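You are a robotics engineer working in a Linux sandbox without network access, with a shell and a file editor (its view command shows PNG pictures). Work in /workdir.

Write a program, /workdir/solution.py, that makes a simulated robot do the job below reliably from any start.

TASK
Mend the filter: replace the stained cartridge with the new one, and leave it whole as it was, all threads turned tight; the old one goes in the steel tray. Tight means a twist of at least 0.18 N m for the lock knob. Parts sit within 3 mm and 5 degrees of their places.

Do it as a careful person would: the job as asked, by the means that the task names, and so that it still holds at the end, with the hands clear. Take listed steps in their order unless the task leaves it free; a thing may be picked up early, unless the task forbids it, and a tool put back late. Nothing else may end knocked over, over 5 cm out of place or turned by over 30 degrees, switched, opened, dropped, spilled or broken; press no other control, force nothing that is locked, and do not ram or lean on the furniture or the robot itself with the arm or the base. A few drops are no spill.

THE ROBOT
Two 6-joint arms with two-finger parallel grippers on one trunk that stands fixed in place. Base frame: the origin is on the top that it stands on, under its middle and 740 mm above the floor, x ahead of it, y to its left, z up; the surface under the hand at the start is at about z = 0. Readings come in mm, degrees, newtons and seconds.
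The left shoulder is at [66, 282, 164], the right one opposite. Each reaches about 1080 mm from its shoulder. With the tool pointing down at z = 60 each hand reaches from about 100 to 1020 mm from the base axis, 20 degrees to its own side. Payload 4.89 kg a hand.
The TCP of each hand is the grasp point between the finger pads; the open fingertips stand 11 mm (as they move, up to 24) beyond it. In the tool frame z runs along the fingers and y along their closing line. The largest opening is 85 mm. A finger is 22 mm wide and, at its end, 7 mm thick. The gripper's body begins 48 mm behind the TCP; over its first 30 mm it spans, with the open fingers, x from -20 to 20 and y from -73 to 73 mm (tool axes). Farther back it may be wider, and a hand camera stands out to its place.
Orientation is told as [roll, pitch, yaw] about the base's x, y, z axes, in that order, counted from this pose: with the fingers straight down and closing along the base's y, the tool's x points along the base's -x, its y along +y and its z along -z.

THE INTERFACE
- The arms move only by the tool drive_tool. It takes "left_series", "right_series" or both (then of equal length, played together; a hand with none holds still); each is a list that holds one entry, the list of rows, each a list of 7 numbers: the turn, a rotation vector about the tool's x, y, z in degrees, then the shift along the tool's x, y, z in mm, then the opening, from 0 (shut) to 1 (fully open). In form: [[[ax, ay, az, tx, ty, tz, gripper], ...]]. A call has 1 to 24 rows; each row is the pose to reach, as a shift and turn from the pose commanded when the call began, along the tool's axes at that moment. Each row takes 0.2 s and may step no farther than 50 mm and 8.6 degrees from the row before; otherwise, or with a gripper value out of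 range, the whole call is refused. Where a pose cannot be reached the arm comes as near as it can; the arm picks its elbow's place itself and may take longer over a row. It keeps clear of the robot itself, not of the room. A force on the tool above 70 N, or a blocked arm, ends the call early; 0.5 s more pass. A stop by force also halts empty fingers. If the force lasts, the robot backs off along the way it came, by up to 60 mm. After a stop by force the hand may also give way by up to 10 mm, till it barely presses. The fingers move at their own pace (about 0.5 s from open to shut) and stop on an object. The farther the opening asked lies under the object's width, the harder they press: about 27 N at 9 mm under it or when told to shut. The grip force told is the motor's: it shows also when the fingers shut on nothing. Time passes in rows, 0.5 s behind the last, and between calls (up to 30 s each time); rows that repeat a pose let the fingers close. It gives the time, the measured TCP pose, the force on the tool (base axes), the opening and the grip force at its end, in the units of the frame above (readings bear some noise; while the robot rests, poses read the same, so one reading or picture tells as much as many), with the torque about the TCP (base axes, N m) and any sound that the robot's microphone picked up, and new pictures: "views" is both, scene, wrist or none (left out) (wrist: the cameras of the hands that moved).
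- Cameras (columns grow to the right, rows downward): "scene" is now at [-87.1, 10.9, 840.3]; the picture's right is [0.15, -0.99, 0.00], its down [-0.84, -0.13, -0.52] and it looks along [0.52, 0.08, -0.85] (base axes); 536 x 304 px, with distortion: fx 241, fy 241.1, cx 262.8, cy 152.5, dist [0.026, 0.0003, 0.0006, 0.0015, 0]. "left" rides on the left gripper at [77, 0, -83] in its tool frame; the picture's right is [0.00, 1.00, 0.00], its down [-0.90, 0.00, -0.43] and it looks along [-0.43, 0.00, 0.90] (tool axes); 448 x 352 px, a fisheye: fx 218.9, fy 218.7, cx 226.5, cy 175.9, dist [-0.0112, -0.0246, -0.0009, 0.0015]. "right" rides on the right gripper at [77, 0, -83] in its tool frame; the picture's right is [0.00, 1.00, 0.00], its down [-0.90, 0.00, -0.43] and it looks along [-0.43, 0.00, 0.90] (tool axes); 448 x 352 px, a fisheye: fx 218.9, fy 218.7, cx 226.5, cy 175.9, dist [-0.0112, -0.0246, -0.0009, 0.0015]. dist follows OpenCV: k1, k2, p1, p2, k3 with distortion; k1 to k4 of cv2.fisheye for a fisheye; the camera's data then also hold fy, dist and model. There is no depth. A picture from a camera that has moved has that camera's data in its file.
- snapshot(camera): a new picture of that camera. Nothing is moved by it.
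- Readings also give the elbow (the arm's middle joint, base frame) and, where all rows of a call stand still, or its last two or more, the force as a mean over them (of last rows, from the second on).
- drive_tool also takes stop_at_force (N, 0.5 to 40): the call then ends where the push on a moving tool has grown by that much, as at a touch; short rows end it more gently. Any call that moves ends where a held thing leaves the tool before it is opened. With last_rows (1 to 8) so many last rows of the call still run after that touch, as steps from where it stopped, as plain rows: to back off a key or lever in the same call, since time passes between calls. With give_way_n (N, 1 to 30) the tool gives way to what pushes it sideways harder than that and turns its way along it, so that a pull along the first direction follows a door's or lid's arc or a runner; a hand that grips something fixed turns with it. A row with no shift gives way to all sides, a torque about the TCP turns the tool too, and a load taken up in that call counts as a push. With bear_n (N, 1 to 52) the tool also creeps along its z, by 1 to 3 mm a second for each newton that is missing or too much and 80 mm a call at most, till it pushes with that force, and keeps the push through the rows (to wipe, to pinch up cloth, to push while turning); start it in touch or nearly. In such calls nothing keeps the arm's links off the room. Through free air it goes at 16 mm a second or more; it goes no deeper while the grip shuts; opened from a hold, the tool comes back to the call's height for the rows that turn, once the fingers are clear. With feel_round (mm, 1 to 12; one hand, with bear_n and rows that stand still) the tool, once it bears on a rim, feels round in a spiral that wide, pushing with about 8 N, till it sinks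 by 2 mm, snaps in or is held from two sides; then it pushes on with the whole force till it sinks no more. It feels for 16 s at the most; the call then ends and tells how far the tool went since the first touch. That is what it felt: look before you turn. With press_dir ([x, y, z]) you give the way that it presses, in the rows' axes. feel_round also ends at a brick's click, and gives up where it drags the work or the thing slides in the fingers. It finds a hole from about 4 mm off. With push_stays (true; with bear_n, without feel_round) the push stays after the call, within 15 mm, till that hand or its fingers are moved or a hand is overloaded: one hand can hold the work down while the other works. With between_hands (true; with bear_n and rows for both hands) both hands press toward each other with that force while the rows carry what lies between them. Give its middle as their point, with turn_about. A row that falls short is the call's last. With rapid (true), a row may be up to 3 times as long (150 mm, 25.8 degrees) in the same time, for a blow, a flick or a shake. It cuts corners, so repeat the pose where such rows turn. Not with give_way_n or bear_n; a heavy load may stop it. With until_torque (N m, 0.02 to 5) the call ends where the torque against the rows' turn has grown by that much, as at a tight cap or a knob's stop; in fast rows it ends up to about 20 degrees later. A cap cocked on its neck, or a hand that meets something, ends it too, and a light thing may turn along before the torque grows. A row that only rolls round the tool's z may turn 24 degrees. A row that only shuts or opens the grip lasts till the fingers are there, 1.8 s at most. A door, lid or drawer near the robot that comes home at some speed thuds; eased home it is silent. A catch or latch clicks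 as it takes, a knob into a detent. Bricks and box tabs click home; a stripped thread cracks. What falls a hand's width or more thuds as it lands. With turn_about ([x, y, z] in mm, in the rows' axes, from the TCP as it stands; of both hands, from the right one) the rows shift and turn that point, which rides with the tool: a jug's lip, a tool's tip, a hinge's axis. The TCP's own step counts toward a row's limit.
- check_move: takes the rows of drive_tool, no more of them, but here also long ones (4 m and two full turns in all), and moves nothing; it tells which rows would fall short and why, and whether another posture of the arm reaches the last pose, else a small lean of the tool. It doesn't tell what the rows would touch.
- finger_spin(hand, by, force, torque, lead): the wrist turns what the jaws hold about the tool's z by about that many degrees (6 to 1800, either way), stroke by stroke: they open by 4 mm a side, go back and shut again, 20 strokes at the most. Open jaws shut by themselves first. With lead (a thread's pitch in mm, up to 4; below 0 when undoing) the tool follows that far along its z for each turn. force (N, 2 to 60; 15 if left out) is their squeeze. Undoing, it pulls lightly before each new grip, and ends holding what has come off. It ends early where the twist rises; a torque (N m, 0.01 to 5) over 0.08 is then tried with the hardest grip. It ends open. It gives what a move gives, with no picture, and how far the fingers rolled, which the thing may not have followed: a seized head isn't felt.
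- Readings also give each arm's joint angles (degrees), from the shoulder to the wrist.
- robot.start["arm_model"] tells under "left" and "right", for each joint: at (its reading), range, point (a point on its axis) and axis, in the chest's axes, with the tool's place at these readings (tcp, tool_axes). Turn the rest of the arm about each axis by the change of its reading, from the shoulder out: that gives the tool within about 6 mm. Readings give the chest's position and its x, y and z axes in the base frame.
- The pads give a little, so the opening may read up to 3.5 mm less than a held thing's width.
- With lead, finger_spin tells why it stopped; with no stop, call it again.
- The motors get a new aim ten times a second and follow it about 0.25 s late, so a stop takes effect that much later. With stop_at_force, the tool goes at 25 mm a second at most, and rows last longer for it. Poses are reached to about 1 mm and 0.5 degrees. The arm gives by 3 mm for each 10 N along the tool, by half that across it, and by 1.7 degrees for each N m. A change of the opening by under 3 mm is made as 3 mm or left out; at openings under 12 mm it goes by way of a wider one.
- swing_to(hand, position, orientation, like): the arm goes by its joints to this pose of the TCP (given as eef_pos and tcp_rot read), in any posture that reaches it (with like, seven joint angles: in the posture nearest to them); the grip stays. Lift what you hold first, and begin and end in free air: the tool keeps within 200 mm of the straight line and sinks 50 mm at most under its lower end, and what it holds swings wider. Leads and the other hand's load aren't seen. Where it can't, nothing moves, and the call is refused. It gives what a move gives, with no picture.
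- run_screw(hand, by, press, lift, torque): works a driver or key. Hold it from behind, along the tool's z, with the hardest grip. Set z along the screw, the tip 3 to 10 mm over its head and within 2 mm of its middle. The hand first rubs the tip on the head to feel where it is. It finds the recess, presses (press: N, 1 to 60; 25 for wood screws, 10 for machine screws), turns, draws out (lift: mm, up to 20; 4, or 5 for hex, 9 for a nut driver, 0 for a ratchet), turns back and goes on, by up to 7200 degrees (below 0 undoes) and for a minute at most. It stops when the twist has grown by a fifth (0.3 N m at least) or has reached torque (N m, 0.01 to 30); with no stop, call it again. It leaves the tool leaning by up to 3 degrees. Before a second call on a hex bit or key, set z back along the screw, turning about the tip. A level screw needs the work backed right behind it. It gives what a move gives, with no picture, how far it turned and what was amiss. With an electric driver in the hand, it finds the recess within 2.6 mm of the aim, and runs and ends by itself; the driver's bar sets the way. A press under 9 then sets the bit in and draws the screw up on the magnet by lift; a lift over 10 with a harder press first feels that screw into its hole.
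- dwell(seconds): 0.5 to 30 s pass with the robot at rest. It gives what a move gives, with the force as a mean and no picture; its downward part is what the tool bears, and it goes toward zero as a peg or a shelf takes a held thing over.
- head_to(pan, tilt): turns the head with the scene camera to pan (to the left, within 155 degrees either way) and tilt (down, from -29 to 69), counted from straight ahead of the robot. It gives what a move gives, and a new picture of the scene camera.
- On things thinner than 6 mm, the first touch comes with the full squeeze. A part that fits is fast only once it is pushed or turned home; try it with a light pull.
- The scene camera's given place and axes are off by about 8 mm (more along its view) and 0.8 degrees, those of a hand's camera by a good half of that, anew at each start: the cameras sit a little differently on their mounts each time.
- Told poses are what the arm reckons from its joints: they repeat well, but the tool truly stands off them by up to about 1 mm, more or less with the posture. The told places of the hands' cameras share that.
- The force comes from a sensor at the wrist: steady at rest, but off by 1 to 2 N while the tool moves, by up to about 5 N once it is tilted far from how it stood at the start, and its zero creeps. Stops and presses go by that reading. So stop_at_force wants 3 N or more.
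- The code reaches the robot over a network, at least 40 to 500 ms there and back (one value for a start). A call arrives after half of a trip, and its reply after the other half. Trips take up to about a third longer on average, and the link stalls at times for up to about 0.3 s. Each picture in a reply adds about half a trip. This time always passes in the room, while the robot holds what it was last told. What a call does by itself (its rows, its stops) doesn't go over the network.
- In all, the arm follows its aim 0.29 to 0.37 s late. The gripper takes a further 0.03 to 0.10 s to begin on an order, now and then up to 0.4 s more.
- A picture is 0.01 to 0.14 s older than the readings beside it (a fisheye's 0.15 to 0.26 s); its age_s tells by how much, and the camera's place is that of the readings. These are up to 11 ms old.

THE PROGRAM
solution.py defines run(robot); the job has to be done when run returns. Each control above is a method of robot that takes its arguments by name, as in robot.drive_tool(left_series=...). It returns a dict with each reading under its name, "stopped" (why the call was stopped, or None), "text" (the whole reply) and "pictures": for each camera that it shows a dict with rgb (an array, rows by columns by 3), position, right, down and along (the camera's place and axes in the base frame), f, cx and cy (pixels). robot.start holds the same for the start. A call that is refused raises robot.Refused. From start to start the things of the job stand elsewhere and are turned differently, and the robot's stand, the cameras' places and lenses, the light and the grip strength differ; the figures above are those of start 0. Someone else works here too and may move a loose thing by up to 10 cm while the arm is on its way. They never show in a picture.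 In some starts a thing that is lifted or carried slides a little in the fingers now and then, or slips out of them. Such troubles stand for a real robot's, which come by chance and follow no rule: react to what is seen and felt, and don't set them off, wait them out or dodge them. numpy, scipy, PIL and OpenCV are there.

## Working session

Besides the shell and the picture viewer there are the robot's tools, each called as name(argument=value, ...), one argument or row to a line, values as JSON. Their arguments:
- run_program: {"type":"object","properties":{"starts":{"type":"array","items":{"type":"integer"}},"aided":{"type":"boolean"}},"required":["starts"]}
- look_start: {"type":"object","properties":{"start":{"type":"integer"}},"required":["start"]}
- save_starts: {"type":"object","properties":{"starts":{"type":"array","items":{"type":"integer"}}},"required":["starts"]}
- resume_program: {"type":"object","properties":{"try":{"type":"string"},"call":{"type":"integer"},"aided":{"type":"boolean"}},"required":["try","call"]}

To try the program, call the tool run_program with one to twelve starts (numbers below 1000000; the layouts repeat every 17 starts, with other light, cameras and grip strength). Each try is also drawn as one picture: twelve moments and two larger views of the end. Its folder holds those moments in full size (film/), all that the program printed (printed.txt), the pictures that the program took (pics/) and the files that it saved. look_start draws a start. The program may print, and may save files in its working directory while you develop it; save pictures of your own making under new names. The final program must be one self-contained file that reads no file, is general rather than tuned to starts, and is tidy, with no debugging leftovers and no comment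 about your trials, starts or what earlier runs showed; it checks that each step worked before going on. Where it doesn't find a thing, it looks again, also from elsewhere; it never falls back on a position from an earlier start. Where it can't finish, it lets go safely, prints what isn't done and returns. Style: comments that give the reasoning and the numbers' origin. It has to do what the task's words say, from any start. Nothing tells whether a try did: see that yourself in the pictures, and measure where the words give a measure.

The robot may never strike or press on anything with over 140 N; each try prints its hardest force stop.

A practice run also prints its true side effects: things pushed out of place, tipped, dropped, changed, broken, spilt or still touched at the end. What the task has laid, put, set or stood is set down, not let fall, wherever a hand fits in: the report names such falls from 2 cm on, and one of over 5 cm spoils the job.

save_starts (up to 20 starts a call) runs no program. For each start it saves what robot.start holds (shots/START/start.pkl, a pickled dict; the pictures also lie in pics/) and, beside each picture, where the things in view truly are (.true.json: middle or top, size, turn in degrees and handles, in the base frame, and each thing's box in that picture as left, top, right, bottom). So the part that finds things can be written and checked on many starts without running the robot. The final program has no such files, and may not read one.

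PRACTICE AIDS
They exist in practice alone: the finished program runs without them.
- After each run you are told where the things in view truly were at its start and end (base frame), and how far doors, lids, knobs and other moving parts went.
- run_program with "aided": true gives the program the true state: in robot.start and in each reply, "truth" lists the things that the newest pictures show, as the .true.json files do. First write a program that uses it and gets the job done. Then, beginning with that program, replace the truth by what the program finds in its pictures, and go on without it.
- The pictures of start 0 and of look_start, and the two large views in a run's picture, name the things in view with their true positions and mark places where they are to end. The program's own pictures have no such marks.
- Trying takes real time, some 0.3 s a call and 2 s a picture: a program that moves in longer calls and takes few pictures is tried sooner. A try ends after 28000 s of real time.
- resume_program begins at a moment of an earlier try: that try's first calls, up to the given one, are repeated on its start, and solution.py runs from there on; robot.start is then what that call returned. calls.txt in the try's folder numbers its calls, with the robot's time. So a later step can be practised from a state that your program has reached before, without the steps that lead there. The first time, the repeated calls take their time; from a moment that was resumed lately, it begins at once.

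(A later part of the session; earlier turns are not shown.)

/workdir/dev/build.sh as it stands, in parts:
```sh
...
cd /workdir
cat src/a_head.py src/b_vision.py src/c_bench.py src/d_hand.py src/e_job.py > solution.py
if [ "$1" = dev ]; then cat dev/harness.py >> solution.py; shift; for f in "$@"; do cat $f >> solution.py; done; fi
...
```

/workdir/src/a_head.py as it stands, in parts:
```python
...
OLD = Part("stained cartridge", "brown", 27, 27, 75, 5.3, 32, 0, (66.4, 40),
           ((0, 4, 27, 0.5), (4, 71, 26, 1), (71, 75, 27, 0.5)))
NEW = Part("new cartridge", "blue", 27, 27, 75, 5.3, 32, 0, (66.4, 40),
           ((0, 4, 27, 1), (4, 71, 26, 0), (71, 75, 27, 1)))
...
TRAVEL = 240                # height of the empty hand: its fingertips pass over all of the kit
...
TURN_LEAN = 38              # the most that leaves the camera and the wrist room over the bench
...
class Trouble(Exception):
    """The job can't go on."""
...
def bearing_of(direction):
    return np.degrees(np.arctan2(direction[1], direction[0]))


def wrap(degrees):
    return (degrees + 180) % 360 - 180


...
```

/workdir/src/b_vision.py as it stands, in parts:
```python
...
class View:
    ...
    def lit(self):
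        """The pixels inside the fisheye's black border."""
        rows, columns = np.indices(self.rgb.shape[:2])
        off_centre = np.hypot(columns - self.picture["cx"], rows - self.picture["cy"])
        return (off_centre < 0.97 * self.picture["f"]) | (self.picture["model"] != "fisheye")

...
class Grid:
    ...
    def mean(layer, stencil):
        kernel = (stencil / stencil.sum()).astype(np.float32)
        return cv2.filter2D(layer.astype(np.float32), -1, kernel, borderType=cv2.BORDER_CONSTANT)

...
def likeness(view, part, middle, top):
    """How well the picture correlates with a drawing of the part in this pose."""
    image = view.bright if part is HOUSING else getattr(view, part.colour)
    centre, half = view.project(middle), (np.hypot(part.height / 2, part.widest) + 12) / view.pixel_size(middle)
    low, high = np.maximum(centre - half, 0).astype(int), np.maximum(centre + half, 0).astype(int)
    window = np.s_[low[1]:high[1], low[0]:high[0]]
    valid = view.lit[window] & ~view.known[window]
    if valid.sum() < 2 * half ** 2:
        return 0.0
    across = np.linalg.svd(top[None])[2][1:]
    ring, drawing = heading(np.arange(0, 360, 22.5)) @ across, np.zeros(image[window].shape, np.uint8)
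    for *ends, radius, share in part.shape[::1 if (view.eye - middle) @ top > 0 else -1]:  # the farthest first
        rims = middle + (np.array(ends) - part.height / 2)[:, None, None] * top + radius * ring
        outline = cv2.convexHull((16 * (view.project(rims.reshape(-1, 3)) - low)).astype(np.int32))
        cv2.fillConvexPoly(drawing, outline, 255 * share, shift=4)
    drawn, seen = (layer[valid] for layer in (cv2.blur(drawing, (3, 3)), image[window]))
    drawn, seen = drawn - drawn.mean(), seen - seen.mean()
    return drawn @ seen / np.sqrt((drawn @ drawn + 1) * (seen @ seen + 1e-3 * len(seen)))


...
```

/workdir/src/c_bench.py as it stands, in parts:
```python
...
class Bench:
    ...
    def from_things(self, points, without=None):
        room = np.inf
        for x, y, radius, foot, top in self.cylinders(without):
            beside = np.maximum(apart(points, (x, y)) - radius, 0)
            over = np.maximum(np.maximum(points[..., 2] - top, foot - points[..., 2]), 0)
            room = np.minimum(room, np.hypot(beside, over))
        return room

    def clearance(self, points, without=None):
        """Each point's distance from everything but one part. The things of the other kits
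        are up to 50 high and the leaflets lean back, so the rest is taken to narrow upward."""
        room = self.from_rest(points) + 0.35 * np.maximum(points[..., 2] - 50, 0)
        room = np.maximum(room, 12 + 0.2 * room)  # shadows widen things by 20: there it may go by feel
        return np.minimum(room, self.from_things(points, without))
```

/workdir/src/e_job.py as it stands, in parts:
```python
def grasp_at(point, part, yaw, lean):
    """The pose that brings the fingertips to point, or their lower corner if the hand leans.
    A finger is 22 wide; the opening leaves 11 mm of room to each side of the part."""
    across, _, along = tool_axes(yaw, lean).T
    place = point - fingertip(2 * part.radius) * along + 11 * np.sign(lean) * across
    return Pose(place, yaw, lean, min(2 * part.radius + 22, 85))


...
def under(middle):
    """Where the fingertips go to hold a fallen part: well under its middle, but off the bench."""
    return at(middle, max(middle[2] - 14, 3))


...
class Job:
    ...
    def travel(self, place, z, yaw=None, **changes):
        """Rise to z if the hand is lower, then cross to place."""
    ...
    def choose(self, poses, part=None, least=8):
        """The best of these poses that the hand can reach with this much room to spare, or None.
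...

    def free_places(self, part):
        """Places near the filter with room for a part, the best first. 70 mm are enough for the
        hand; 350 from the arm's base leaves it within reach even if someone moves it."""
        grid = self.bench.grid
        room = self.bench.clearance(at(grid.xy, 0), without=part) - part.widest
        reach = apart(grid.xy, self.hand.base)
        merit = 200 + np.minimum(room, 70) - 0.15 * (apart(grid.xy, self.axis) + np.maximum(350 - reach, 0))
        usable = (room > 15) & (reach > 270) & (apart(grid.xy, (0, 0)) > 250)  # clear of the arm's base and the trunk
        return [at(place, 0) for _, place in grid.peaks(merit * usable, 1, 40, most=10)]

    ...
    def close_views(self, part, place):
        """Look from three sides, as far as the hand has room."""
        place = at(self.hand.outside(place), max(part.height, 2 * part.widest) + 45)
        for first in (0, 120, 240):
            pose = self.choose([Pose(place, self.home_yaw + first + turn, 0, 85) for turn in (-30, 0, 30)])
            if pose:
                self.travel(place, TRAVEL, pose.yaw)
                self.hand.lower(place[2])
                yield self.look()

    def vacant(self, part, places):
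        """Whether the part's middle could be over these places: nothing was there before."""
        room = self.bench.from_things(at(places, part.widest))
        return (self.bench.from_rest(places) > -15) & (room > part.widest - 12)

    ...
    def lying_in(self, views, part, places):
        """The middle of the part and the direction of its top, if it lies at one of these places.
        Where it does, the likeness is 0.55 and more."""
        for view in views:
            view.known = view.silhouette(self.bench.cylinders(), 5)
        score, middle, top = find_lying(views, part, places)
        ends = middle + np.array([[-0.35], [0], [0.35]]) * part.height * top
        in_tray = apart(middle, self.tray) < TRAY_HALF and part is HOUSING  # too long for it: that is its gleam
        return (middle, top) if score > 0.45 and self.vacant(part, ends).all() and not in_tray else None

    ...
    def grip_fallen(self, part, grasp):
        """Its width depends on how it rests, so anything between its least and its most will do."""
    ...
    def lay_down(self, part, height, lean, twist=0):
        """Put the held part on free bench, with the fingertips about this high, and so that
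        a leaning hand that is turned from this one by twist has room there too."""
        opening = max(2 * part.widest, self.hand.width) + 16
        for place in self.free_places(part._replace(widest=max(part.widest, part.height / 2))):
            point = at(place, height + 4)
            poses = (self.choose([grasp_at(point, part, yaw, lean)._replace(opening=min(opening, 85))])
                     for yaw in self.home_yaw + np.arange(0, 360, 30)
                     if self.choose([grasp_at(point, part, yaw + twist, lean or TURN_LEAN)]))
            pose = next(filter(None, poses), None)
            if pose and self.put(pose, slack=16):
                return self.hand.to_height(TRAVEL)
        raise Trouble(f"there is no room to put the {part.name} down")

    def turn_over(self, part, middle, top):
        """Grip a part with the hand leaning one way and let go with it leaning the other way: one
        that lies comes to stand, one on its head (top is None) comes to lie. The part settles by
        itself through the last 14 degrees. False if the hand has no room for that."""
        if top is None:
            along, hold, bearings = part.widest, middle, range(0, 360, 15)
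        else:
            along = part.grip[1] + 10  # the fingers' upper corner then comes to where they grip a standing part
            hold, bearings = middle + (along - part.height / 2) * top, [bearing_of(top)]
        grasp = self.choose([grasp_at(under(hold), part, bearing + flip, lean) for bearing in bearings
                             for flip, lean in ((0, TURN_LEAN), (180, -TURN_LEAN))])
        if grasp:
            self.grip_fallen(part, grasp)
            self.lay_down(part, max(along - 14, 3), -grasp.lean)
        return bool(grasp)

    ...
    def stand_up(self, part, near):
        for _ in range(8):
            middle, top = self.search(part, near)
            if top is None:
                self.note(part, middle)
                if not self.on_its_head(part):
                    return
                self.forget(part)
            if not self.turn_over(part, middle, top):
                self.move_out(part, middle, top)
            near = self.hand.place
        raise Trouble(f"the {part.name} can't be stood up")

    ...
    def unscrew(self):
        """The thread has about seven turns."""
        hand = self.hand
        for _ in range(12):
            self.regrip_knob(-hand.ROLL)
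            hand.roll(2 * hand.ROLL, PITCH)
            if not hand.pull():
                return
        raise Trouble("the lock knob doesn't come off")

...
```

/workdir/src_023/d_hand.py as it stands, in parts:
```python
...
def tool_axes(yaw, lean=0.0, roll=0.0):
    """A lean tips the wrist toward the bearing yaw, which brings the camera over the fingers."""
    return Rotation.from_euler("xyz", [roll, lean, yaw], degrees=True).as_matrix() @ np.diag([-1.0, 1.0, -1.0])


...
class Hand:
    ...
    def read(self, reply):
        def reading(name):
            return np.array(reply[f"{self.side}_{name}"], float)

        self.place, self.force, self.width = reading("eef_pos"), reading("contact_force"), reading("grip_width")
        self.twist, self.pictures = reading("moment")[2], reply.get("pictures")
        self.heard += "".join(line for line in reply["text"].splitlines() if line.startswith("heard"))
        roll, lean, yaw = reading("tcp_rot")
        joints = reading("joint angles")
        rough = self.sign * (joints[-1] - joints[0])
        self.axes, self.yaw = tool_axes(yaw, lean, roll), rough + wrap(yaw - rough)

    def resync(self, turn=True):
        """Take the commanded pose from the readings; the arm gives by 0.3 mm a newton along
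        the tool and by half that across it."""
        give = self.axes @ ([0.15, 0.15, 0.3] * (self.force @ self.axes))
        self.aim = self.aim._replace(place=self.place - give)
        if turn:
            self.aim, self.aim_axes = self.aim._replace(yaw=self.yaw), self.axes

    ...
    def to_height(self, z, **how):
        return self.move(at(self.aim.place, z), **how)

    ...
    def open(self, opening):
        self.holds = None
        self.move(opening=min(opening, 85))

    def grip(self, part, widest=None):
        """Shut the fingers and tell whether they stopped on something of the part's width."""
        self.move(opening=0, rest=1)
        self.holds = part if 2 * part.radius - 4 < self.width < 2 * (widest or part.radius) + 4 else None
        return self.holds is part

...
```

```bash
cd /workdir && python - <<'EOF'
p='src/b_vision.py'; s=open(p).read()
s=s.replace('''    valid = view.lit[window] & ~view.known[window]
    if valid.sum() < 2 * half ** 2:
        return 0.0''','''    valid = view.lit[window] & ~view.known[window]
    if view.lit[window].sum() < 3 * half ** 2 or not valid.any():
        return 0.0''')
s=s.replace('''    drawn, seen = (layer[valid] for layer in (cv2.blur(drawing, (3, 3)), image[window]))
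    drawn, seen = drawn - drawn.mean(), seen - seen.mean()
    return drawn @ seen / np.sqrt((drawn @ drawn + 1) * (seen @ seen + 1e-3 * len(seen)))''','''    drawn, seen = cv2.blur(drawing, (3, 3)).astype(float), image[window][valid]
    drawn, seen = drawn - drawn.mean(), seen - seen.mean()
    return drawn[valid] @ seen / np.sqrt((np.sum(drawn ** 2) + 1) * (seen @ seen + 1e-3 * len(seen)))''')
open(p,'w').write(s)

p='src/c_bench.py'; s=open(p).read()
s=s.replace('''        return np.minimum(room, self.from_things(points, without))''','''        room = np.minimum(room, self.grid.xy[-1, 0, 0] + 100 - points[..., 0])  # the window isn't far behind the map
        return np.minimum(room, self.from_things(points, without))''')
open(p,'w').write(s)

p='src/d_hand.py'; s=open(p).read()
s=s.replace("self.axes, self.yaw = tool_axes(yaw, lean, roll), rough + wrap(yaw - rough)","self.axes, self.yaw, self.lean = tool_axes(yaw, lean, roll), rough + wrap(yaw - rough), lean")
s=s.replace('''            self.aim, self.aim_axes = self.aim._replace(yaw=self.yaw), self.axes''','''            lean = self.lean if abs(self.lean - self.aim.lean) > 4 else self.aim.lean
            self.aim, self.aim_axes = self.aim._replace(yaw=self.yaw, lean=lean), self.axes''')
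open(p,'w').write(s)

p='src/e_job.py'; s=open(p).read()
s=s.replace("for turn in (-30, 0, 30)])\n            if pose:\n                self.travel(place, TRAVEL, pose.yaw)","for turn in (-30, 0, 30)], least=20)\n            if pose:\n                self.travel(place, TRAVEL, pose.yaw)")
s=s.replace('''        return (middle, top) if score > 0.45 and self.vacant(part, ends).all() and not in_tray else None''',
'''        fits = self.vacant(part, middle) and self.bench.from_things(ends).min() > 8 and not in_tray
        return (middle, top) if score > 0.45 and fits else None''')
s=s.replace("ends = middle + np.array([[-0.35], [0], [0.35]]) * part.height * top","ends = middle + np.array([[-0.4], [0.4]]) * part.height * top")
s=s.replace('''    def free_places(self, part):
        """Places near the filter with room for a part, the best first. 70 mm are enough for the
        hand; 350 from''','''    def free_places(self, part, enough=70):
        """Places near the filter with room for a part, the best first. 70 mm are enough for an
        upright hand; 350 from''').replace("np.minimum(room, 70)","np.minimum(room, enough)")
s=s.replace("self.free_places(part._replace(widest=max(part.widest, part.height / 2))):","self.free_places(part._replace(widest=max(part.widest, part.height / 2)), enough=130):")
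s=s.replace("if self.choose([grasp_at(point, part, yaw + twist, lean or TURN_LEAN)]))","if self.choose([grasp_at(point, part, yaw + twist, lean or TURN_LEAN)], least=14))")
s=s.replace('''                return self.hand.to_height(TRAVEL)
        raise Trouble(f"there is no room to put the {part.name} down")

    def turn_over''','''                return self.travel(place, TRAVEL, pose.yaw, lean=0)
        raise Trouble(f"there is no room to put the {part.name} down")

    def turn_over''')
old=s[s.index("        if top is None:\n            along, hold, bearings"):s.index("        if grasp:\n            self.grip_fallen(part, grasp)\n            self.lay_down(part, max(along")]
new='''        if top is None:
            along, holds = part.widest, [(middle, bearing) for bearing in range(0, 360, 15)]
        else:
            along = part.grip[1] + 10  # the fingers' upper corner then comes to where they grip a standing part
            ends = (top, -top) if part in (OLD, NEW) else (top,)  # a cartridge's ends are alike
            holds = [(middle + (along - part.height / 2) * end, bearing_of(end)) for end in ends]
        grasp = self.choose([grasp_at(under(hold), part, bearing + flip, lean) for hold, bearing in holds
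                             for flip, lean in ((0, TURN_LEAN), (180, -TURN_LEAN))])
'''
s=s.replace(old,new)
s=s.replace("        for _ in range(8):\n            middle, top = self.search","        for _ in range(12):\n            middle, top = self.search")
open(p,'w').write(s)
EOF
OMP_NUM_THREADS=1 python dev/lietest.py 'runs/02[456]_*' 2>&1 | tail -60
```

```text
False housing 024_start11 2 0.52 0.34 [339.2 291.3  39. ]
False housing 026_start11 2 0.40 0.4 [179.1 179.4  39. ]
False housing 026_start11 6 0.42 0.42 [177.5 178.1  39. ]
False housing 025_start12 3 0.35 0.43 [173.4 226.   39. ]
False housing 024_start0 3 0.41 0.44 [395.8 164.3  39. ]
True housing 025_start12 3 0.39 0.55 [ 3.5 -1.5  0. ]
True housing 025_start0 3 0.62 0.62 [0.8 0.1 0. ]
False lock kn 024_start8 1 0.60 0.61 [ 231.5 -269.1   16.5]
False lock kn 026_start13 3 0.71 0.75 [434.9 256.9  16.5]
True lock kn 025_start2 3 0.86 0.86 [-1.3 -0.7  0.5]
True lock kn 026_start13 3 0.86 0.86 [-4.5 -2.9  0.5]
True lock kn 026_start13 5 0.87 0.86 [-0.4 -1.2  0.5]
True lock kn 026_start13 5 0.90 0.87 [-1.6 -1.2  0.5]
True lock kn 026_start13 5 0.88 0.87 [-0.8 -1.3  0.5]
True lock kn 026_start5 6 0.87 0.87 [-1.6 -0.8  0.5]
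True lock kn 026_start5 5 0.89 0.88 [-2.2 -0.3  0.5]
True lock kn 025_start2 3 0.89 0.89 [-1.2 -0.7  0.5]
False new car 025_start11 3 0.38 0.39 [ 242.3 -128.5   27. ]
False new car 025_start11 3 0.40 0.42 [295.4  10.4  27. ]
False new car 025_start11 3 0.37 0.47 [301.2   5.9  27. ]
False new car 025_start11 2 0.44 0.54 [300.    6.8  27. ]
True new car 026_start13 2 0.92 0.45 [-5.1  1.8  1. ]
True new car 025_start11 2 0.44 0.65 [ 1.9 -0.6  0. ]
True new car 025_start11 3 0.49 0.68 [ 1.3 -1.   0. ]
True new car 025_start11 3 0.72 0.72 [0.4 0.9 0. ]
True new car 024_start4 1 0.77 0.77 [1.1 1.8 0. ]
True new car 025_start5 2 0.79 0.78 [-0.2 -0.8  0. ]
True new car 026_start2 3 0.79 0.79 [-0.8 -0.6  0. ]
True new car 026_start13 3 0.82 0.86 [-0.6 -1.1  1. ]
True new car 025_start8 3 0.87 0.87 [ 0.4 -0.1  0. ]
True new car 025_start8 3 0.88 0.88 [0.7 0.6 0. ]
True new car 026_start2 3 0.88 0.88 [-0.1 -0.3  0. ]
True new car 026_start2 3 0.89 0.88 [0.5 0.  0. ]
True new car 026_start2 2 0.89 0.89 [-0.7 -0.6  0. ]
True new car 026_start13 3 0.87 0.9 [-0.5 -1.4  1. ]
True sealing 025_start1 2 0.66 0.46 [-0.1 -1.1  0.8]
False stained 024_start5 3 0.45 0.46 [102.  993.5  27. ]
False stained 024_start2 1 0.52 0.52 [281.4 532.2  27. ]
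```

```bash
cd /workdir && cat dev/build.sh && wc -l src/*.py && cat src/a_head.py src/b_vision.py
```

```text
#!/bin/bash
# build.sh [dev [extra.py]] : concatenates the pieces into solution.py
cd /workdir
cat src/a_head.py src/b_vision.py src/c_bench.py src/d_hand.py src/e_job.py > solution.py
if [ "$1" = dev ]; then cat dev/harness.py >> solution.py; shift; for f in "$@"; do cat $f >> solution.py; done; fi
python -c "import ast;ast.parse(open('/workdir/solution.py').read())" && python -m pyflakes solution.py 2>/dev/null; wc -l solution.py
   89 src/a_head.py
  327 src/b_vision.py
   92 src/c_bench.py
  182 src/d_hand.py
  693 src/e_job.py
  121 src/v0.py
  275 src/vision.py
 1779 total
"""Mend a water filter: swap its stained cartridge for the new one.

The filter is a stack on an upright rod: cartridge, sealing collar (a push fit), housing and
lock knob (threaded). One hand takes the stack apart, stands the parts on free bench, puts the
old cartridge in the steel tray and builds the stack up again round the new one.

Each loose part has a black bore in the middle of its top. The hand camera finds that bore just
before each grip and again before the part goes on the rod; heights are found by touch.

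Lengths are in mm, angles in degrees, forces in N and torques in N m, all in the base frame.
"""

from collections import namedtuple
from functools import cached_property

import cv2
import numpy as np
from scipy import ndimage
from scipy.optimize import least_squares, minimize
from scipy.spatial.transform import Rotation

# The kit, as measured on it.
#   colour: the map of View that shows its top;  radius: of the top, where it is gripped
#   widest, bore: radii;  seat: the height of its foot in the whole filter
#   short: how far over its seat it stops until it is screwed or pressed home
#   grip: how far over its foot the fingertips stop, with the hand upright and with it leaning.
#         They keep off the bench, the collar's flange and the housing's cap. A cartridge is
#         taken by its last 9 mm, as the rod stands 58 mm out of it and would meet the palm.
#   shape: its stretches from the foot up, each as (from, to, radius, how much of its colour it has)
Part = namedtuple("Part", "name colour radius widest height bore seat short grip shape")
KNOB = Part("lock knob", "black", 16.5, 17, 18, 3.9, 150, 7.5, (3, 3), ((0, 4, 10, 1), (4, 18, 16.5, 1)))
COLLAR = Part("sealing collar", "blue", 15, 19, 18, 5.0, 107, 2, (6, 6), ((0, 4, 18.5, 1), (4, 18, 15, 1)))
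HOUSING = Part("housing", "pale", 21, 39, 126, 5.25, 24, 0, (111, 111),
               ((0, 0, 34, 0), (0, 9, 39, 1), (9, 101, 36, 0), (101, 110, 39, 1), (110, 126, 21, 1)))
OLD = Part("stained cartridge", "brown", 27, 27, 75, 5.3, 32, 0, (66.4, 40),
           ((0, 4, 27, 0.5), (4, 71, 26, 1), (71, 75, 27, 0.5)))
NEW = Part("new cartridge", "blue", 27, 27, 75, 5.3, 32, 0, (66.4, 40),
           ((0, 4, 27, 1), (4, 71, 26, 0), (71, 75, 27, 1)))
ROD_TIP = 165
PITCH = 1.25                # M8, right-handed
TRAY_HALF, TRAY_FLOOR, TRAY_RIM = 64, 4, 28

TIGHT = 0.32                # about twice the 0.18 asked for, so that it holds whatever the sensor errs
CARRY = ROD_TIP + 17        # height of a carried part's foot: room for it to slide in the fingers
TRAVEL = 240                # height of the empty hand: its fingertips pass over all of the kit
LOOKOUT = 390               # height for looking about: well over the leaflets, which are 265 high
GENTLY = 20                 # a row's length with a part in the hand: 100 mm a second
TURN_LEAN = 38              # the most that leaves the camera and the wrist room over the bench
PALM_ON_ROD = ROD_TIP - 48  # TCP height at which the palm meets the rod


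class Trouble(Exception):
    """The job can't go on."""


class Amiss(Trouble):
    """A part isn't where it should be: it is to be found, and the step done again."""


def ramp(x, low, high):
    """0 at low, 1 at high and even in between: a threshold with a soft edge."""
    return np.clip((x - low) / (high - low), 0, 1).astype(np.float32)


def heading(degrees):
    return np.stack([np.cos(np.radians(degrees)), np.sin(np.radians(degrees))], -1)


def bearing_of(direction):
    return np.degrees(np.arctan2(direction[1], direction[0]))


def wrap(degrees):
    return (degrees + 180) % 360 - 180


def at(xy, z):
    """Points at height z over the places xy."""
    xy = np.asarray(xy, float)[..., :2]
    return np.concatenate([xy, np.full(xy.shape[:-1] + (1,), float(z))], -1)


def apart(a, b):
    """The level distance between places."""
    return np.linalg.norm(np.asarray(a)[..., :2] - np.asarray(b)[..., :2], axis=-1)


def top_of(part):
    return part.seat + part.height


# ---------------------------------------------------------------------------------- seeing

class View:
    """A picture and its camera. mount is the camera's error on its mount: a shift (mm) and
    a turn (degrees), both in the camera's own axes."""

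    def __init__(self, picture, mount=np.zeros(6)):
        self.picture = picture
        self.rgb = picture["rgb"].astype(np.float32)
        self.known = np.zeros(self.rgb.shape[:2], bool)  # the pixels that show things already accounted for
        self.set_mount(mount)

    def set_mount(self, mount):
        told = [self.picture[axis] for axis in ("right", "down", "along")]
        told = Rotation.from_matrix(told).as_matrix()
        self.eye = np.array(self.picture["position"], float) + mount[:3] @ told
        self.axes = Rotation.from_rotvec(mount[3:], degrees=True).as_matrix() @ told

    def project(self, points):
        lens = self.picture
        q = (np.asarray(points, float) - self.eye) @ self.axes.T
        side = np.hypot(q[..., 0], q[..., 1]) + 1e-9
        angle = np.minimum(np.arctan2(side, q[..., 2]), 1.25)  # all beyond lies outside the picture
        if lens["model"] == "fisheye":
            t, terms = angle, lens["dist"]
        else:
            t, terms = np.tan(angle), lens["dist"][:2]
        scale = t * (1 + sum(k * t ** (2 * i + 2) for i, k in enumerate(terms))) / side
        return np.stack([lens["f"] * q[..., 0] * scale + lens["cx"],
                         lens["fy"] * q[..., 1] * scale + lens["cy"]], -1)

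    def sample(self, image, points, method=cv2.INTER_LINEAR):
        """What a map of this picture holds at a 2-D array of points; 0 outside the picture."""
        pixels = self.project(points).astype(np.float32)
        return cv2.remap(np.asarray(image, np.float32), pixels[..., 0], pixels[..., 1], method)

    def silhouette(self, cylinders, margin):
        """The pixels that upright cylinders (x, y, radius, foot, top) cover, grown by a margin."""
        covered = np.zeros(self.rgb.shape[:2], np.uint8)
        for x, y, radius, foot, top in cylinders:
            rim = [x, y] + (radius + margin) * heading(np.arange(0, 360, 30))
            outline = self.project(np.vstack([at(rim, foot), at(rim, top)])).astype(np.int32)
            cv2.fillConvexPoly(covered, cv2.convexHull(outline), 1)
        return covered > 0

    def pixel_size(self, point):
        return np.linalg.norm(self.eye - point) / self.picture["f"]

    @cached_property
    def lit(self):
        """The pixels inside the fisheye's black border."""
        rows, columns = np.indices(self.rgb.shape[:2])
        off_centre = np.hypot(columns - self.picture["cx"], rows - self.picture["cy"])
        return (off_centre < 0.97 * self.picture["f"]) | (self.picture["model"] != "fisheye")

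    @cached_property
    def relative(self):
        """The colours over the bench's own, which takes out exposure and colour cast."""
        ahead = Grid((100, self.eye[1] - 500), (460, self.eye[1] + 500), 8)
        colours = self.sample(self.rgb, at(ahead.xy, 0)).reshape(-1, 3)
        grey = (colours.min(1) > 70) & (colours.max(1) < 1.5 * colours.min(1))
        bench = np.median(colours[grey], axis=0) if grey.sum() > 20 else 160.0
        return (self.rgb + 2) / bench

    @cached_property
    def light(self):
        return np.log(cv2.GaussianBlur(self.relative, (0, 0), 1.0)).mean(axis=2)

    @cached_property
    def tint(self):
        colour = np.log(cv2.GaussianBlur(self.relative, (0, 0), 1.4))
        return np.linalg.norm(colour - colour.mean(axis=2, keepdims=True), axis=2)

    @cached_property
    def bare(self):
        """Bare bench: the large patches of the bench's tint with no edge in them. Soft shadows
        change the light by under 1.5 % a pixel, the outlines of things by much more."""
        slope = np.hypot(*np.gradient(self.light))
        plain = (slope < 0.015) & (self.tint < 0.055) & (self.light > -0.6) & (self.light < 0.22) & self.lit
        labels, _ = ndimage.label(ndimage.binary_opening(plain, iterations=2))
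        return (labels > 0) & (np.bincount(labels.ravel())[labels] > 2500)

    @cached_property
    def black(self):
        return ramp(self.relative.max(axis=2), 0.8, 0.6) * self.lit * (1 - self.blue)

    @cached_property
    def white(self):
        return ramp(self.relative.min(axis=2), 1.0, 1.12) * self.lit

    @cached_property
    def pale(self):
        """White at its dullest: seen against the window, the bench is as bright."""
        return ramp(self.relative.min(axis=2), 0.7, 0.9) * ramp(self.tint, 0.16, 0.1) * self.lit

    @cached_property
    def bright(self):
        """Lighter than most of what lies round it."""
        grey = self.rgb.mean(axis=2)
        return ramp(grey / (cv2.medianBlur(grey.astype(np.uint8), 121) + 1.0), 1.04, 1.16) * self.pale

    @cached_property
    def blue(self):
        return ramp(self.relative[..., 2] / self.relative[..., 0], 1.4, 1.8) * (self.rgb[..., 2] > 45)

    @cached_property
    def brown(self):
        return ramp(self.relative[..., 0] / self.relative[..., 2], 1.12, 1.22) * (self.rgb[..., 0] > 30)


class Grid:
    """A level raster onto which pictures are laid out at a chosen height, so that round
    things show round and in their true size."""

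    def __init__(self, low, high, cell):
        self.cell = cell
        self.xy = np.stack(np.meshgrid(np.arange(low[0], high[0], cell),
                                       np.arange(low[1], high[1], cell), indexing="ij"), -1)

    def offsets(self, reach):
        n = int(reach / self.cell) + 1
        return np.moveaxis(np.mgrid[-n:n + 1, -n:n + 1], 0, -1) * self.cell

    @staticmethod
    def mean(layer, stencil):
        kernel = (stencil / stencil.sum()).astype(np.float32)
        return cv2.filter2D(layer.astype(np.float32), -1, kernel, borderType=cv2.BORDER_CONSTANT)

    def ring(self, view, image, z, inner, outer):
        """For each cell, the mean of a picture's map over a level ring round it."""
        radius = np.linalg.norm(self.offsets(outer), axis=-1)
        layer = view.sample(image, at(self.xy, z))
        return np.maximum(self.mean(layer, (radius >= inner) & (radius <= outer)), 0)

    def peaks(self, score, least, spacing, most=4):
        found, score = [], score.copy()
        while len(found) < most and score.max() >= least:
            place = self.xy[np.unravel_index(score.argmax(), score.shape)].astype(float)
            found.append((float(score.max()), place))
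            score[apart(self.xy, place) < spacing] = 0
        return found


def filter_score(view, grid):
    """A lone black knob over a white cap over a white base, with bare bench round it."""
    knob = grid.ring(view, view.black, 160, 6, 14) * ramp(grid.ring(view, view.black, 160, 32, 44), 0.3, 0.1)
    return (knob * grid.ring(view, view.white, 132, 27, 37) * np.sqrt(grid.ring(view, view.white, 24, 45, 58))
            * ramp(grid.ring(view, view.bare, 0, 90, 130), 0.0, 0.3))


def spout_bearing(views, axis):
    """The spout stands on a white block beside the base, square to the base's two lugs."""
    angles = np.arange(0, 360, 3.0)
    def whiteness(turn, radii, z):
        points = at(axis + heading(angles + turn)[:, None] * np.array(radii)[:, None], z)
        return np.mean([view.sample(view.white, points).mean(axis=1) for view in views], axis=0)
    block = sum(whiteness(turn, (70, 78, 86), 22) for turn in (-9, 0, 9)) / 3
    lugs = sum(whiteness(turn, (68, 73, 78), 6) for turn in (-90, 90)) / 2
    return angles[np.argmax(ndimage.gaussian_filter1d(block + lugs, 1, mode="wrap"))]


def find_tray(views, grid, empty=True):
    """The steel tray mirrors the room, so it is known by its shape: four straight walls in a
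    square, bare bench round them and, while it is empty, a plain floor. Gives (score, middle, turn)."""
    plane = at(grid.xy, 16)  # half way up the walls, whose upper and lower edges both show
    edges, bare, seen = 0, 0, 1e-3
    for view in views:
        shown = view.sample(view.lit, plane) > 0.99
        slope = np.stack(np.gradient(view.sample(view.light, plane), grid.cell), -1)
        size = np.linalg.norm(slope, axis=-1, keepdims=True) + 1e-6
        across = slope / size * np.sqrt(ramp(size, 0.004, 0.015)) * shown[..., None]
        edges = edges + across[..., :, None] * across[..., None, :]
        bare, seen = bare + view.sample(view.bare, plane), seen + shown
    edges = edges / seen[..., None, None]
    radius = np.linalg.norm(grid.offsets(125), axis=-1)
    likely = ramp(grid.mean(bare / seen, (radius > 100) & (radius < 125)), 0.05, 0.25)
    if empty:
        likely *= ramp(grid.mean(edges[..., 0, 0] + edges[..., 1, 1], radius < 48), 0.75, 0.35)
    offsets, best = grid.offsets(90), (0.0, None, None)
    for turn in range(0, 90, 5):
        score = likely
        for side in range(0, 360, 90):
            out, along = heading(turn + side), heading(turn + side + 90)
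            wall = (abs(offsets @ out - 63) < 7) & (abs(offsets @ along) < 55)
            score = score * np.maximum(grid.mean(edges @ out @ out - edges @ along @ along, wall), 0) ** 0.25
        for value, place in grid.peaks(score, best[0], 1, most=1):
            best = (value, place, turn)
    return best


def radial_edges(view, centre, z, radii, inside):
    """Going outward from a dark middle in 48 directions, where the picture gets half as
    bright as it will be. inside tells how many of the radii lie safely in the dark."""
    points = at(centre + heading(np.arange(48) * 7.5)[:, None] * radii[:, None], z)
    values = view.sample(view.rgb.max(axis=2), points, cv2.INTER_CUBIC)
    dark, bright = np.median(values[:, :inside]), np.percentile(values, 92, axis=1)
    half, ray = (dark + bright) / 2, np.arange(48)
    k = np.maximum(np.argmax(values > half[:, None], axis=1), 1)
    share = np.clip((half - values[ray, k - 1]) / (values[ray, k] - values[ray, k - 1] + 1e-6), 0, 1)
    edges = points[ray, k - 1] + share[:, None] * (points[ray, k] - points[ray, k - 1])
    return edges[:, :2], dark / (np.median(bright) + 1)


def fit_hole(view, part, guess, z):
    """The middle of the black bore in a part's top at height z, or None if none shows there."""
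    centre = np.array(guess[:2], float)
    pixel = view.pixel_size(at(centre, z))
    for _ in range(4):
        edges, darkness = radial_edges(view, centre, z, np.linspace(0, part.bore + 1 + 3 * pixel, 40), 6)
        fit = least_squares(lambda c: apart(edges, c) - c[2], [*centre, part.bore],
                            loss="cauchy", f_scale=0.3 * pixel)
        centre = fit.x[:2]
    round_enough = np.percentile(abs(fit.fun), 75) < 0.25 + 0.5 * pixel
    right_size = abs(fit.x[2] - part.bore) < 0.6 + 0.5 * pixel
    if round_enough and right_size and darkness < 0.7 and apart(centre, guess) < part.bore:
        return centre
    return None


def fit_knob(view, guess, z):
    """The knob's middle from its outline, for when the rod's bright tip fills its bore. The
    outline is the top disc swept toward the camera down to the foot."""
    centre = np.array(guess[:2], float)
    shrink = KNOB.height / (view.eye[2] - z + KNOB.height) * np.linspace(0, 1, 9)[:, None]
    for _ in range(5):
        sweep = (view.eye[:2] - centre) * shrink
        reach = KNOB.radius + np.linalg.norm(sweep[-1]) + 4 + 3 * view.pixel_size(at(centre, z))
        edges, darkness = radial_edges(view, centre, z, np.linspace(9, reach, 80), 8)
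        fit = least_squares(lambda c: (apart(edges, (c[:2] + sweep)[:, None]) - c[2] * (1 - shrink)).min(axis=0),
                            [*centre, KNOB.radius], loss="cauchy", f_scale=0.5)
        centre = fit.x[:2]
    good = np.percentile(abs(fit.fun), 70) < 1.5 and abs(fit.x[2] - KNOB.radius) < 2.5 and darkness < 0.7
    return centre if good else None


def find_upright(view, part, near, reach, floor=0):
    """The places within reach of near where the part may stand, the likeliest first: a disc of
    its colour and size at the height of its top, with a dark bore in the middle."""
    grid, z = Grid(near - reach - 60, near + reach + 60, 1.5), floor + part.height
    colour, value = getattr(view, part.colour), view.rgb.max(axis=2)
    bore = grid.ring(view, value, z, 0, 2.5) / (grid.ring(view, value, z, part.bore + 2, part.bore + 5) + 1)
    score = grid.ring(view, colour, z, part.bore + 2, part.radius - 2) * (1 - np.minimum(bore, 1))
    if part is HOUSING:  # its outline may not show, but no print has so wide a blank round a dot
        score *= ramp(grid.ring(view, colour, z, part.bore + 3, part.widest - 6), 0.75, 0.92)
    else:
        score *= ramp(grid.ring(view, colour, z, part.widest + 6, part.widest + 12), 0.9, 0.4)
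    return grid.peaks(score * (apart(grid.xy, near) < reach), 0.25, 20)


def find_bore(view, part, near, reach, floor=0):
    """The exact middle of an upright part within reach of near, or None."""
    guesses = [near] + [place for _, place in find_upright(view, part, near, reach, floor)]
    bores = (fit_hole(view, part, guess, floor + part.height) for guess in guesses)
    return next((bore for bore in bores if bore is not None), None)


def lying(part, place, bearing):
    """The middle of a part that lies with its top toward bearing, and the direction of that top.
    The collar's flange props its foot up by 15 degrees."""
    up, out = heading(105 if part is COLLAR else 90)
    lowest = min((z - part.height / 2) * up - radius * out for *ends, radius, _ in part.shape for z in ends)
    return at(place, -lowest), at(out * heading(bearing), up)


def likeness(view, part, middle, top):
    """How well the picture correlates with a drawing of the part in this pose."""
    image = view.bright if part is HOUSING else getattr(view, part.colour)
    centre, half = view.project(middle), (np.hypot(part.height / 2, part.widest) + 12) / view.pixel_size(middle)
    low, high = np.maximum(centre - half, 0).astype(int), np.maximum(centre + half, 0).astype(int)
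    window = np.s_[low[1]:high[1], low[0]:high[0]]
    valid = view.lit[window] & ~view.known[window]
    if view.lit[window].sum() < 3 * half ** 2 or not valid.any():
        return 0.0
    across = np.linalg.svd(top[None])[2][1:]
    ring, drawing = heading(np.arange(0, 360, 22.5)) @ across, np.zeros(image[window].shape, np.uint8)
    for *ends, radius, share in part.shape[::1 if (view.eye - middle) @ top > 0 else -1]:  # the farthest first
        rims = middle + (np.array(ends) - part.height / 2)[:, None, None] * top + radius * ring
        outline = cv2.convexHull((16 * (view.project(rims.reshape(-1, 3)) - low)).astype(np.int32))
        cv2.fillConvexPoly(drawing, outline, 255 * share, shift=4)
    drawn, seen = cv2.blur(drawing, (3, 3)).astype(float), image[window][valid]
    drawn, seen = drawn - drawn.mean(), seen - seen.mean()
    return drawn[valid] @ seen / np.sqrt((np.sum(drawn ** 2) + 1) * (seen @ seen + 1e-3 * len(seen)))


def find_lying(views, part, places):
    """How the part lies at about one of these places. Gives (likeness, middle, direction of its top)."""
    def misfit(state):
        return -np.mean([likeness(view, part, *lying(part, state[:2], state[2])) for view in views])

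    firsts = [min(((*place, bearing) for place in places), key=misfit) for bearing in range(0, 360, 20)]
    fits = [minimize(misfit, state, method="Nelder-Mead",
                     options={"initial_simplex": np.vstack([state, state + np.diag([5, 5, 10])]), "maxfev": 70})
            for state in sorted(firsts, key=misfit)[:6]]
    best = min(fits, key=lambda fit: fit.fun)
    return -best.fun, *lying(part, best.x[:2], best.x[2])


class Calibration:
    """The hand camera sits up to some mm and half a degree off its told pose, more than the
    parts' play on the rod. Sightings of marks that stand still, taken with the wrist rolled
    to several sides, give both that error and where the marks truly are."""

    def __init__(self):
        self.mount, self.marks, self.sightings = np.zeros(6), {}, []

    def add(self, mark, view, point, error):
        """The mark seems to be at point in this view, to within error mm."""
        self.marks.setdefault(mark, point)
        self.sightings.append((mark, view, view.project(point), error / view.pixel_size(point)))

    def solve(self):
        names = list(self.marks)

        def misfit(state):
            self.mount = state[:6].copy()
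            for name, place in zip(names, state[6:].reshape(-1, 2)):
                self.marks[name] = at(place, self.marks[name][2])
            errors = [self.mount / [3, 3, 3, 0.3, 0.3, 0.3]]  # the spread the camera's data allow
            for mark, view, pixel, error in self.sightings:
                view.set_mount(self.mount)
                errors.append((view.project(self.marks[mark]) - pixel) / error)
            return np.concatenate(errors)

        first = np.concatenate([self.mount] + [self.marks[name][:2] for name in names])
        misfit(least_squares(misfit, first, loss="soft_l1").x)
```

```bash
cd /workdir && cat src/c_bench.py
```

```text
# ----------------------------------------------------------------------------------- room

def fingertip(width):
    """How far the fingertips stand beyond the TCP: the linkage swings them out as it shuts."""
    return np.interp(width, [0, 16, 33, 54, 70, 85], [24, 24, 23, 20.6, 17, 11])


def box(x, y, z, spacing=12):
    sides = [np.linspace(a, b, int(abs(b - a) / spacing) + 2) for a, b in (x, y, z)]
    return np.stack(np.meshgrid(*sides), -1).reshape(-1, 3)


def hand_points(width):
    """Points that fill the hand at this opening, in its own axes."""
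    half, tip = width / 2, fingertip(width)
    finger = np.vstack([box((-11, 11), (half, half + 8), (tip, tip - 15)),
                        box((-12, 12), (half, half + 14), (tip - 15, tip - 37)),
                        box((-19, 19), (half, half + 28), (tip - 45, -48))])
    body = box((-40, 40), (-40, 40), (-78, -280), 20)
    return np.vstack([finger, finger * [1, -1, 1], body[np.hypot(body[:, 0], body[:, 1]) < 46],
                      box((-20, 20), (-half - 30, half + 30), (-48, -78), 15),  # palm and knuckles
                      box((40, 97), (-20, 20), (-68, -110), 15)])               # camera


class Bench:
    """What stands where. Known things are sets of upright cylinders (x, y, radius, foot, top);
    everything else is the ground on which no picture showed bare bench."""

    def __init__(self, axis, spout):
        self.grid = Grid(axis - [330, 520], axis + [250, 520], 5)
        self.rest = None
        # Toward the spout's foot and to the left of that: the base with its lugs, the stack,
        # the spout's block, inlet and riser, its arch and its outlet.
        shape = [(0, 0, 63, 0, 24), (0, 72, 13, 0, 12), (0, -72, 13, 0, 12), (0, 0, 39, 0, 168),
                 (76, 0, 24, 0, 32), (76, 28, 12, 0, 24), (76, 0, 9, 0, 140), (76, -90, 10, 102, 140)]
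        shape += [(76, side, 10, 125, 142) for side in range(-10, -90, -10)]
        self.things = {"filter": self.turned(shape, axis, spout)}

    @staticmethod
    def turned(shape, place, turn):
        shape = np.array(shape, float)
        shape[:, :2] = place + shape[:, :1] * heading(turn) + shape[:, 1:2] * heading(turn + 90)
        return shape

    def set_part(self, part, place):
        self.things[part] = self.turned([(0, 0, part.widest, 0, part.height)], place, 0)

    def set_tray(self, place, turn):
        wall = [(TRAY_HALF, along, 5, 0, TRAY_RIM) for along in np.linspace(-60, 60, 11)]
        self.things["tray"] = np.vstack([self.turned(wall, place, turn + side) for side in range(0, 360, 90)])
        self.tray_floor = self.turned([(0, 0, TRAY_HALF, 0, TRAY_FLOOR)], place, 0)

    def cylinders(self, without=None):
        return np.vstack([shape for thing, shape in self.things.items() if thing is not without])

    def map_rest(self, views):
        """Ground is free where any view shows bare bench or one of the known things on it."""
        known = np.vstack([self.cylinders(), self.tray_floor])
        low = known[(known[:, 3] == 0) & (known[:, 4] < 40)]  # a tall thing hides ground that other views must tell
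        free = np.zeros(self.grid.xy.shape[:2], bool)
        for view in views:
            explained = view.bare | view.silhouette(low, 20)  # 20: the shadow
            free |= view.sample(explained & view.lit, at(self.grid.xy, 0)) > 0.5
        for x, y, radius, foot, _ in self.cylinders():
            free |= (apart(self.grid.xy, (x, y)) < radius + 22) & (foot == 0)
        free = ndimage.binary_closing(free, np.ones((5, 5)))  # what is under 25 wide is a shadow's edge
        self.rest = (ndimage.distance_transform_edt(free) - ndimage.distance_transform_edt(~free)) * self.grid.cell

    def is_ground(self, place):
        return self.rest is None or self.from_rest(place) > -30

    def from_rest(self, points):
        cells = np.moveaxis((points[..., None, :2] - self.grid.xy[0, 0]) / self.grid.cell, -1, 0)
        return ndimage.map_coordinates(self.rest, cells, order=1, mode="nearest")[..., 0]

    def from_things(self, points, without=None):
        room = np.inf
        for x, y, radius, foot, top in self.cylinders(without):
            beside = np.maximum(apart(points, (x, y)) - radius, 0)
            over = np.maximum(np.maximum(points[..., 2] - top, foot - points[..., 2]), 0)
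            room = np.minimum(room, np.hypot(beside, over))
        return room

    def clearance(self, points, without=None):
        """Each point's distance from everything but one part. The things of the other kits
        are up to 50 high and the leaflets lean back, so the rest is taken to narrow upward."""
        room = self.from_rest(points) + 0.35 * np.maximum(points[..., 2] - 50, 0)
        room = np.maximum(room, 12 + 0.2 * room)  # shadows widen things by 20: there it may go by feel
        room = np.minimum(room, self.grid.xy[-1, 0, 0] + 100 - points[..., 0])  # the window isn't far behind the map
        return np.minimum(room, self.from_things(points, without))
```

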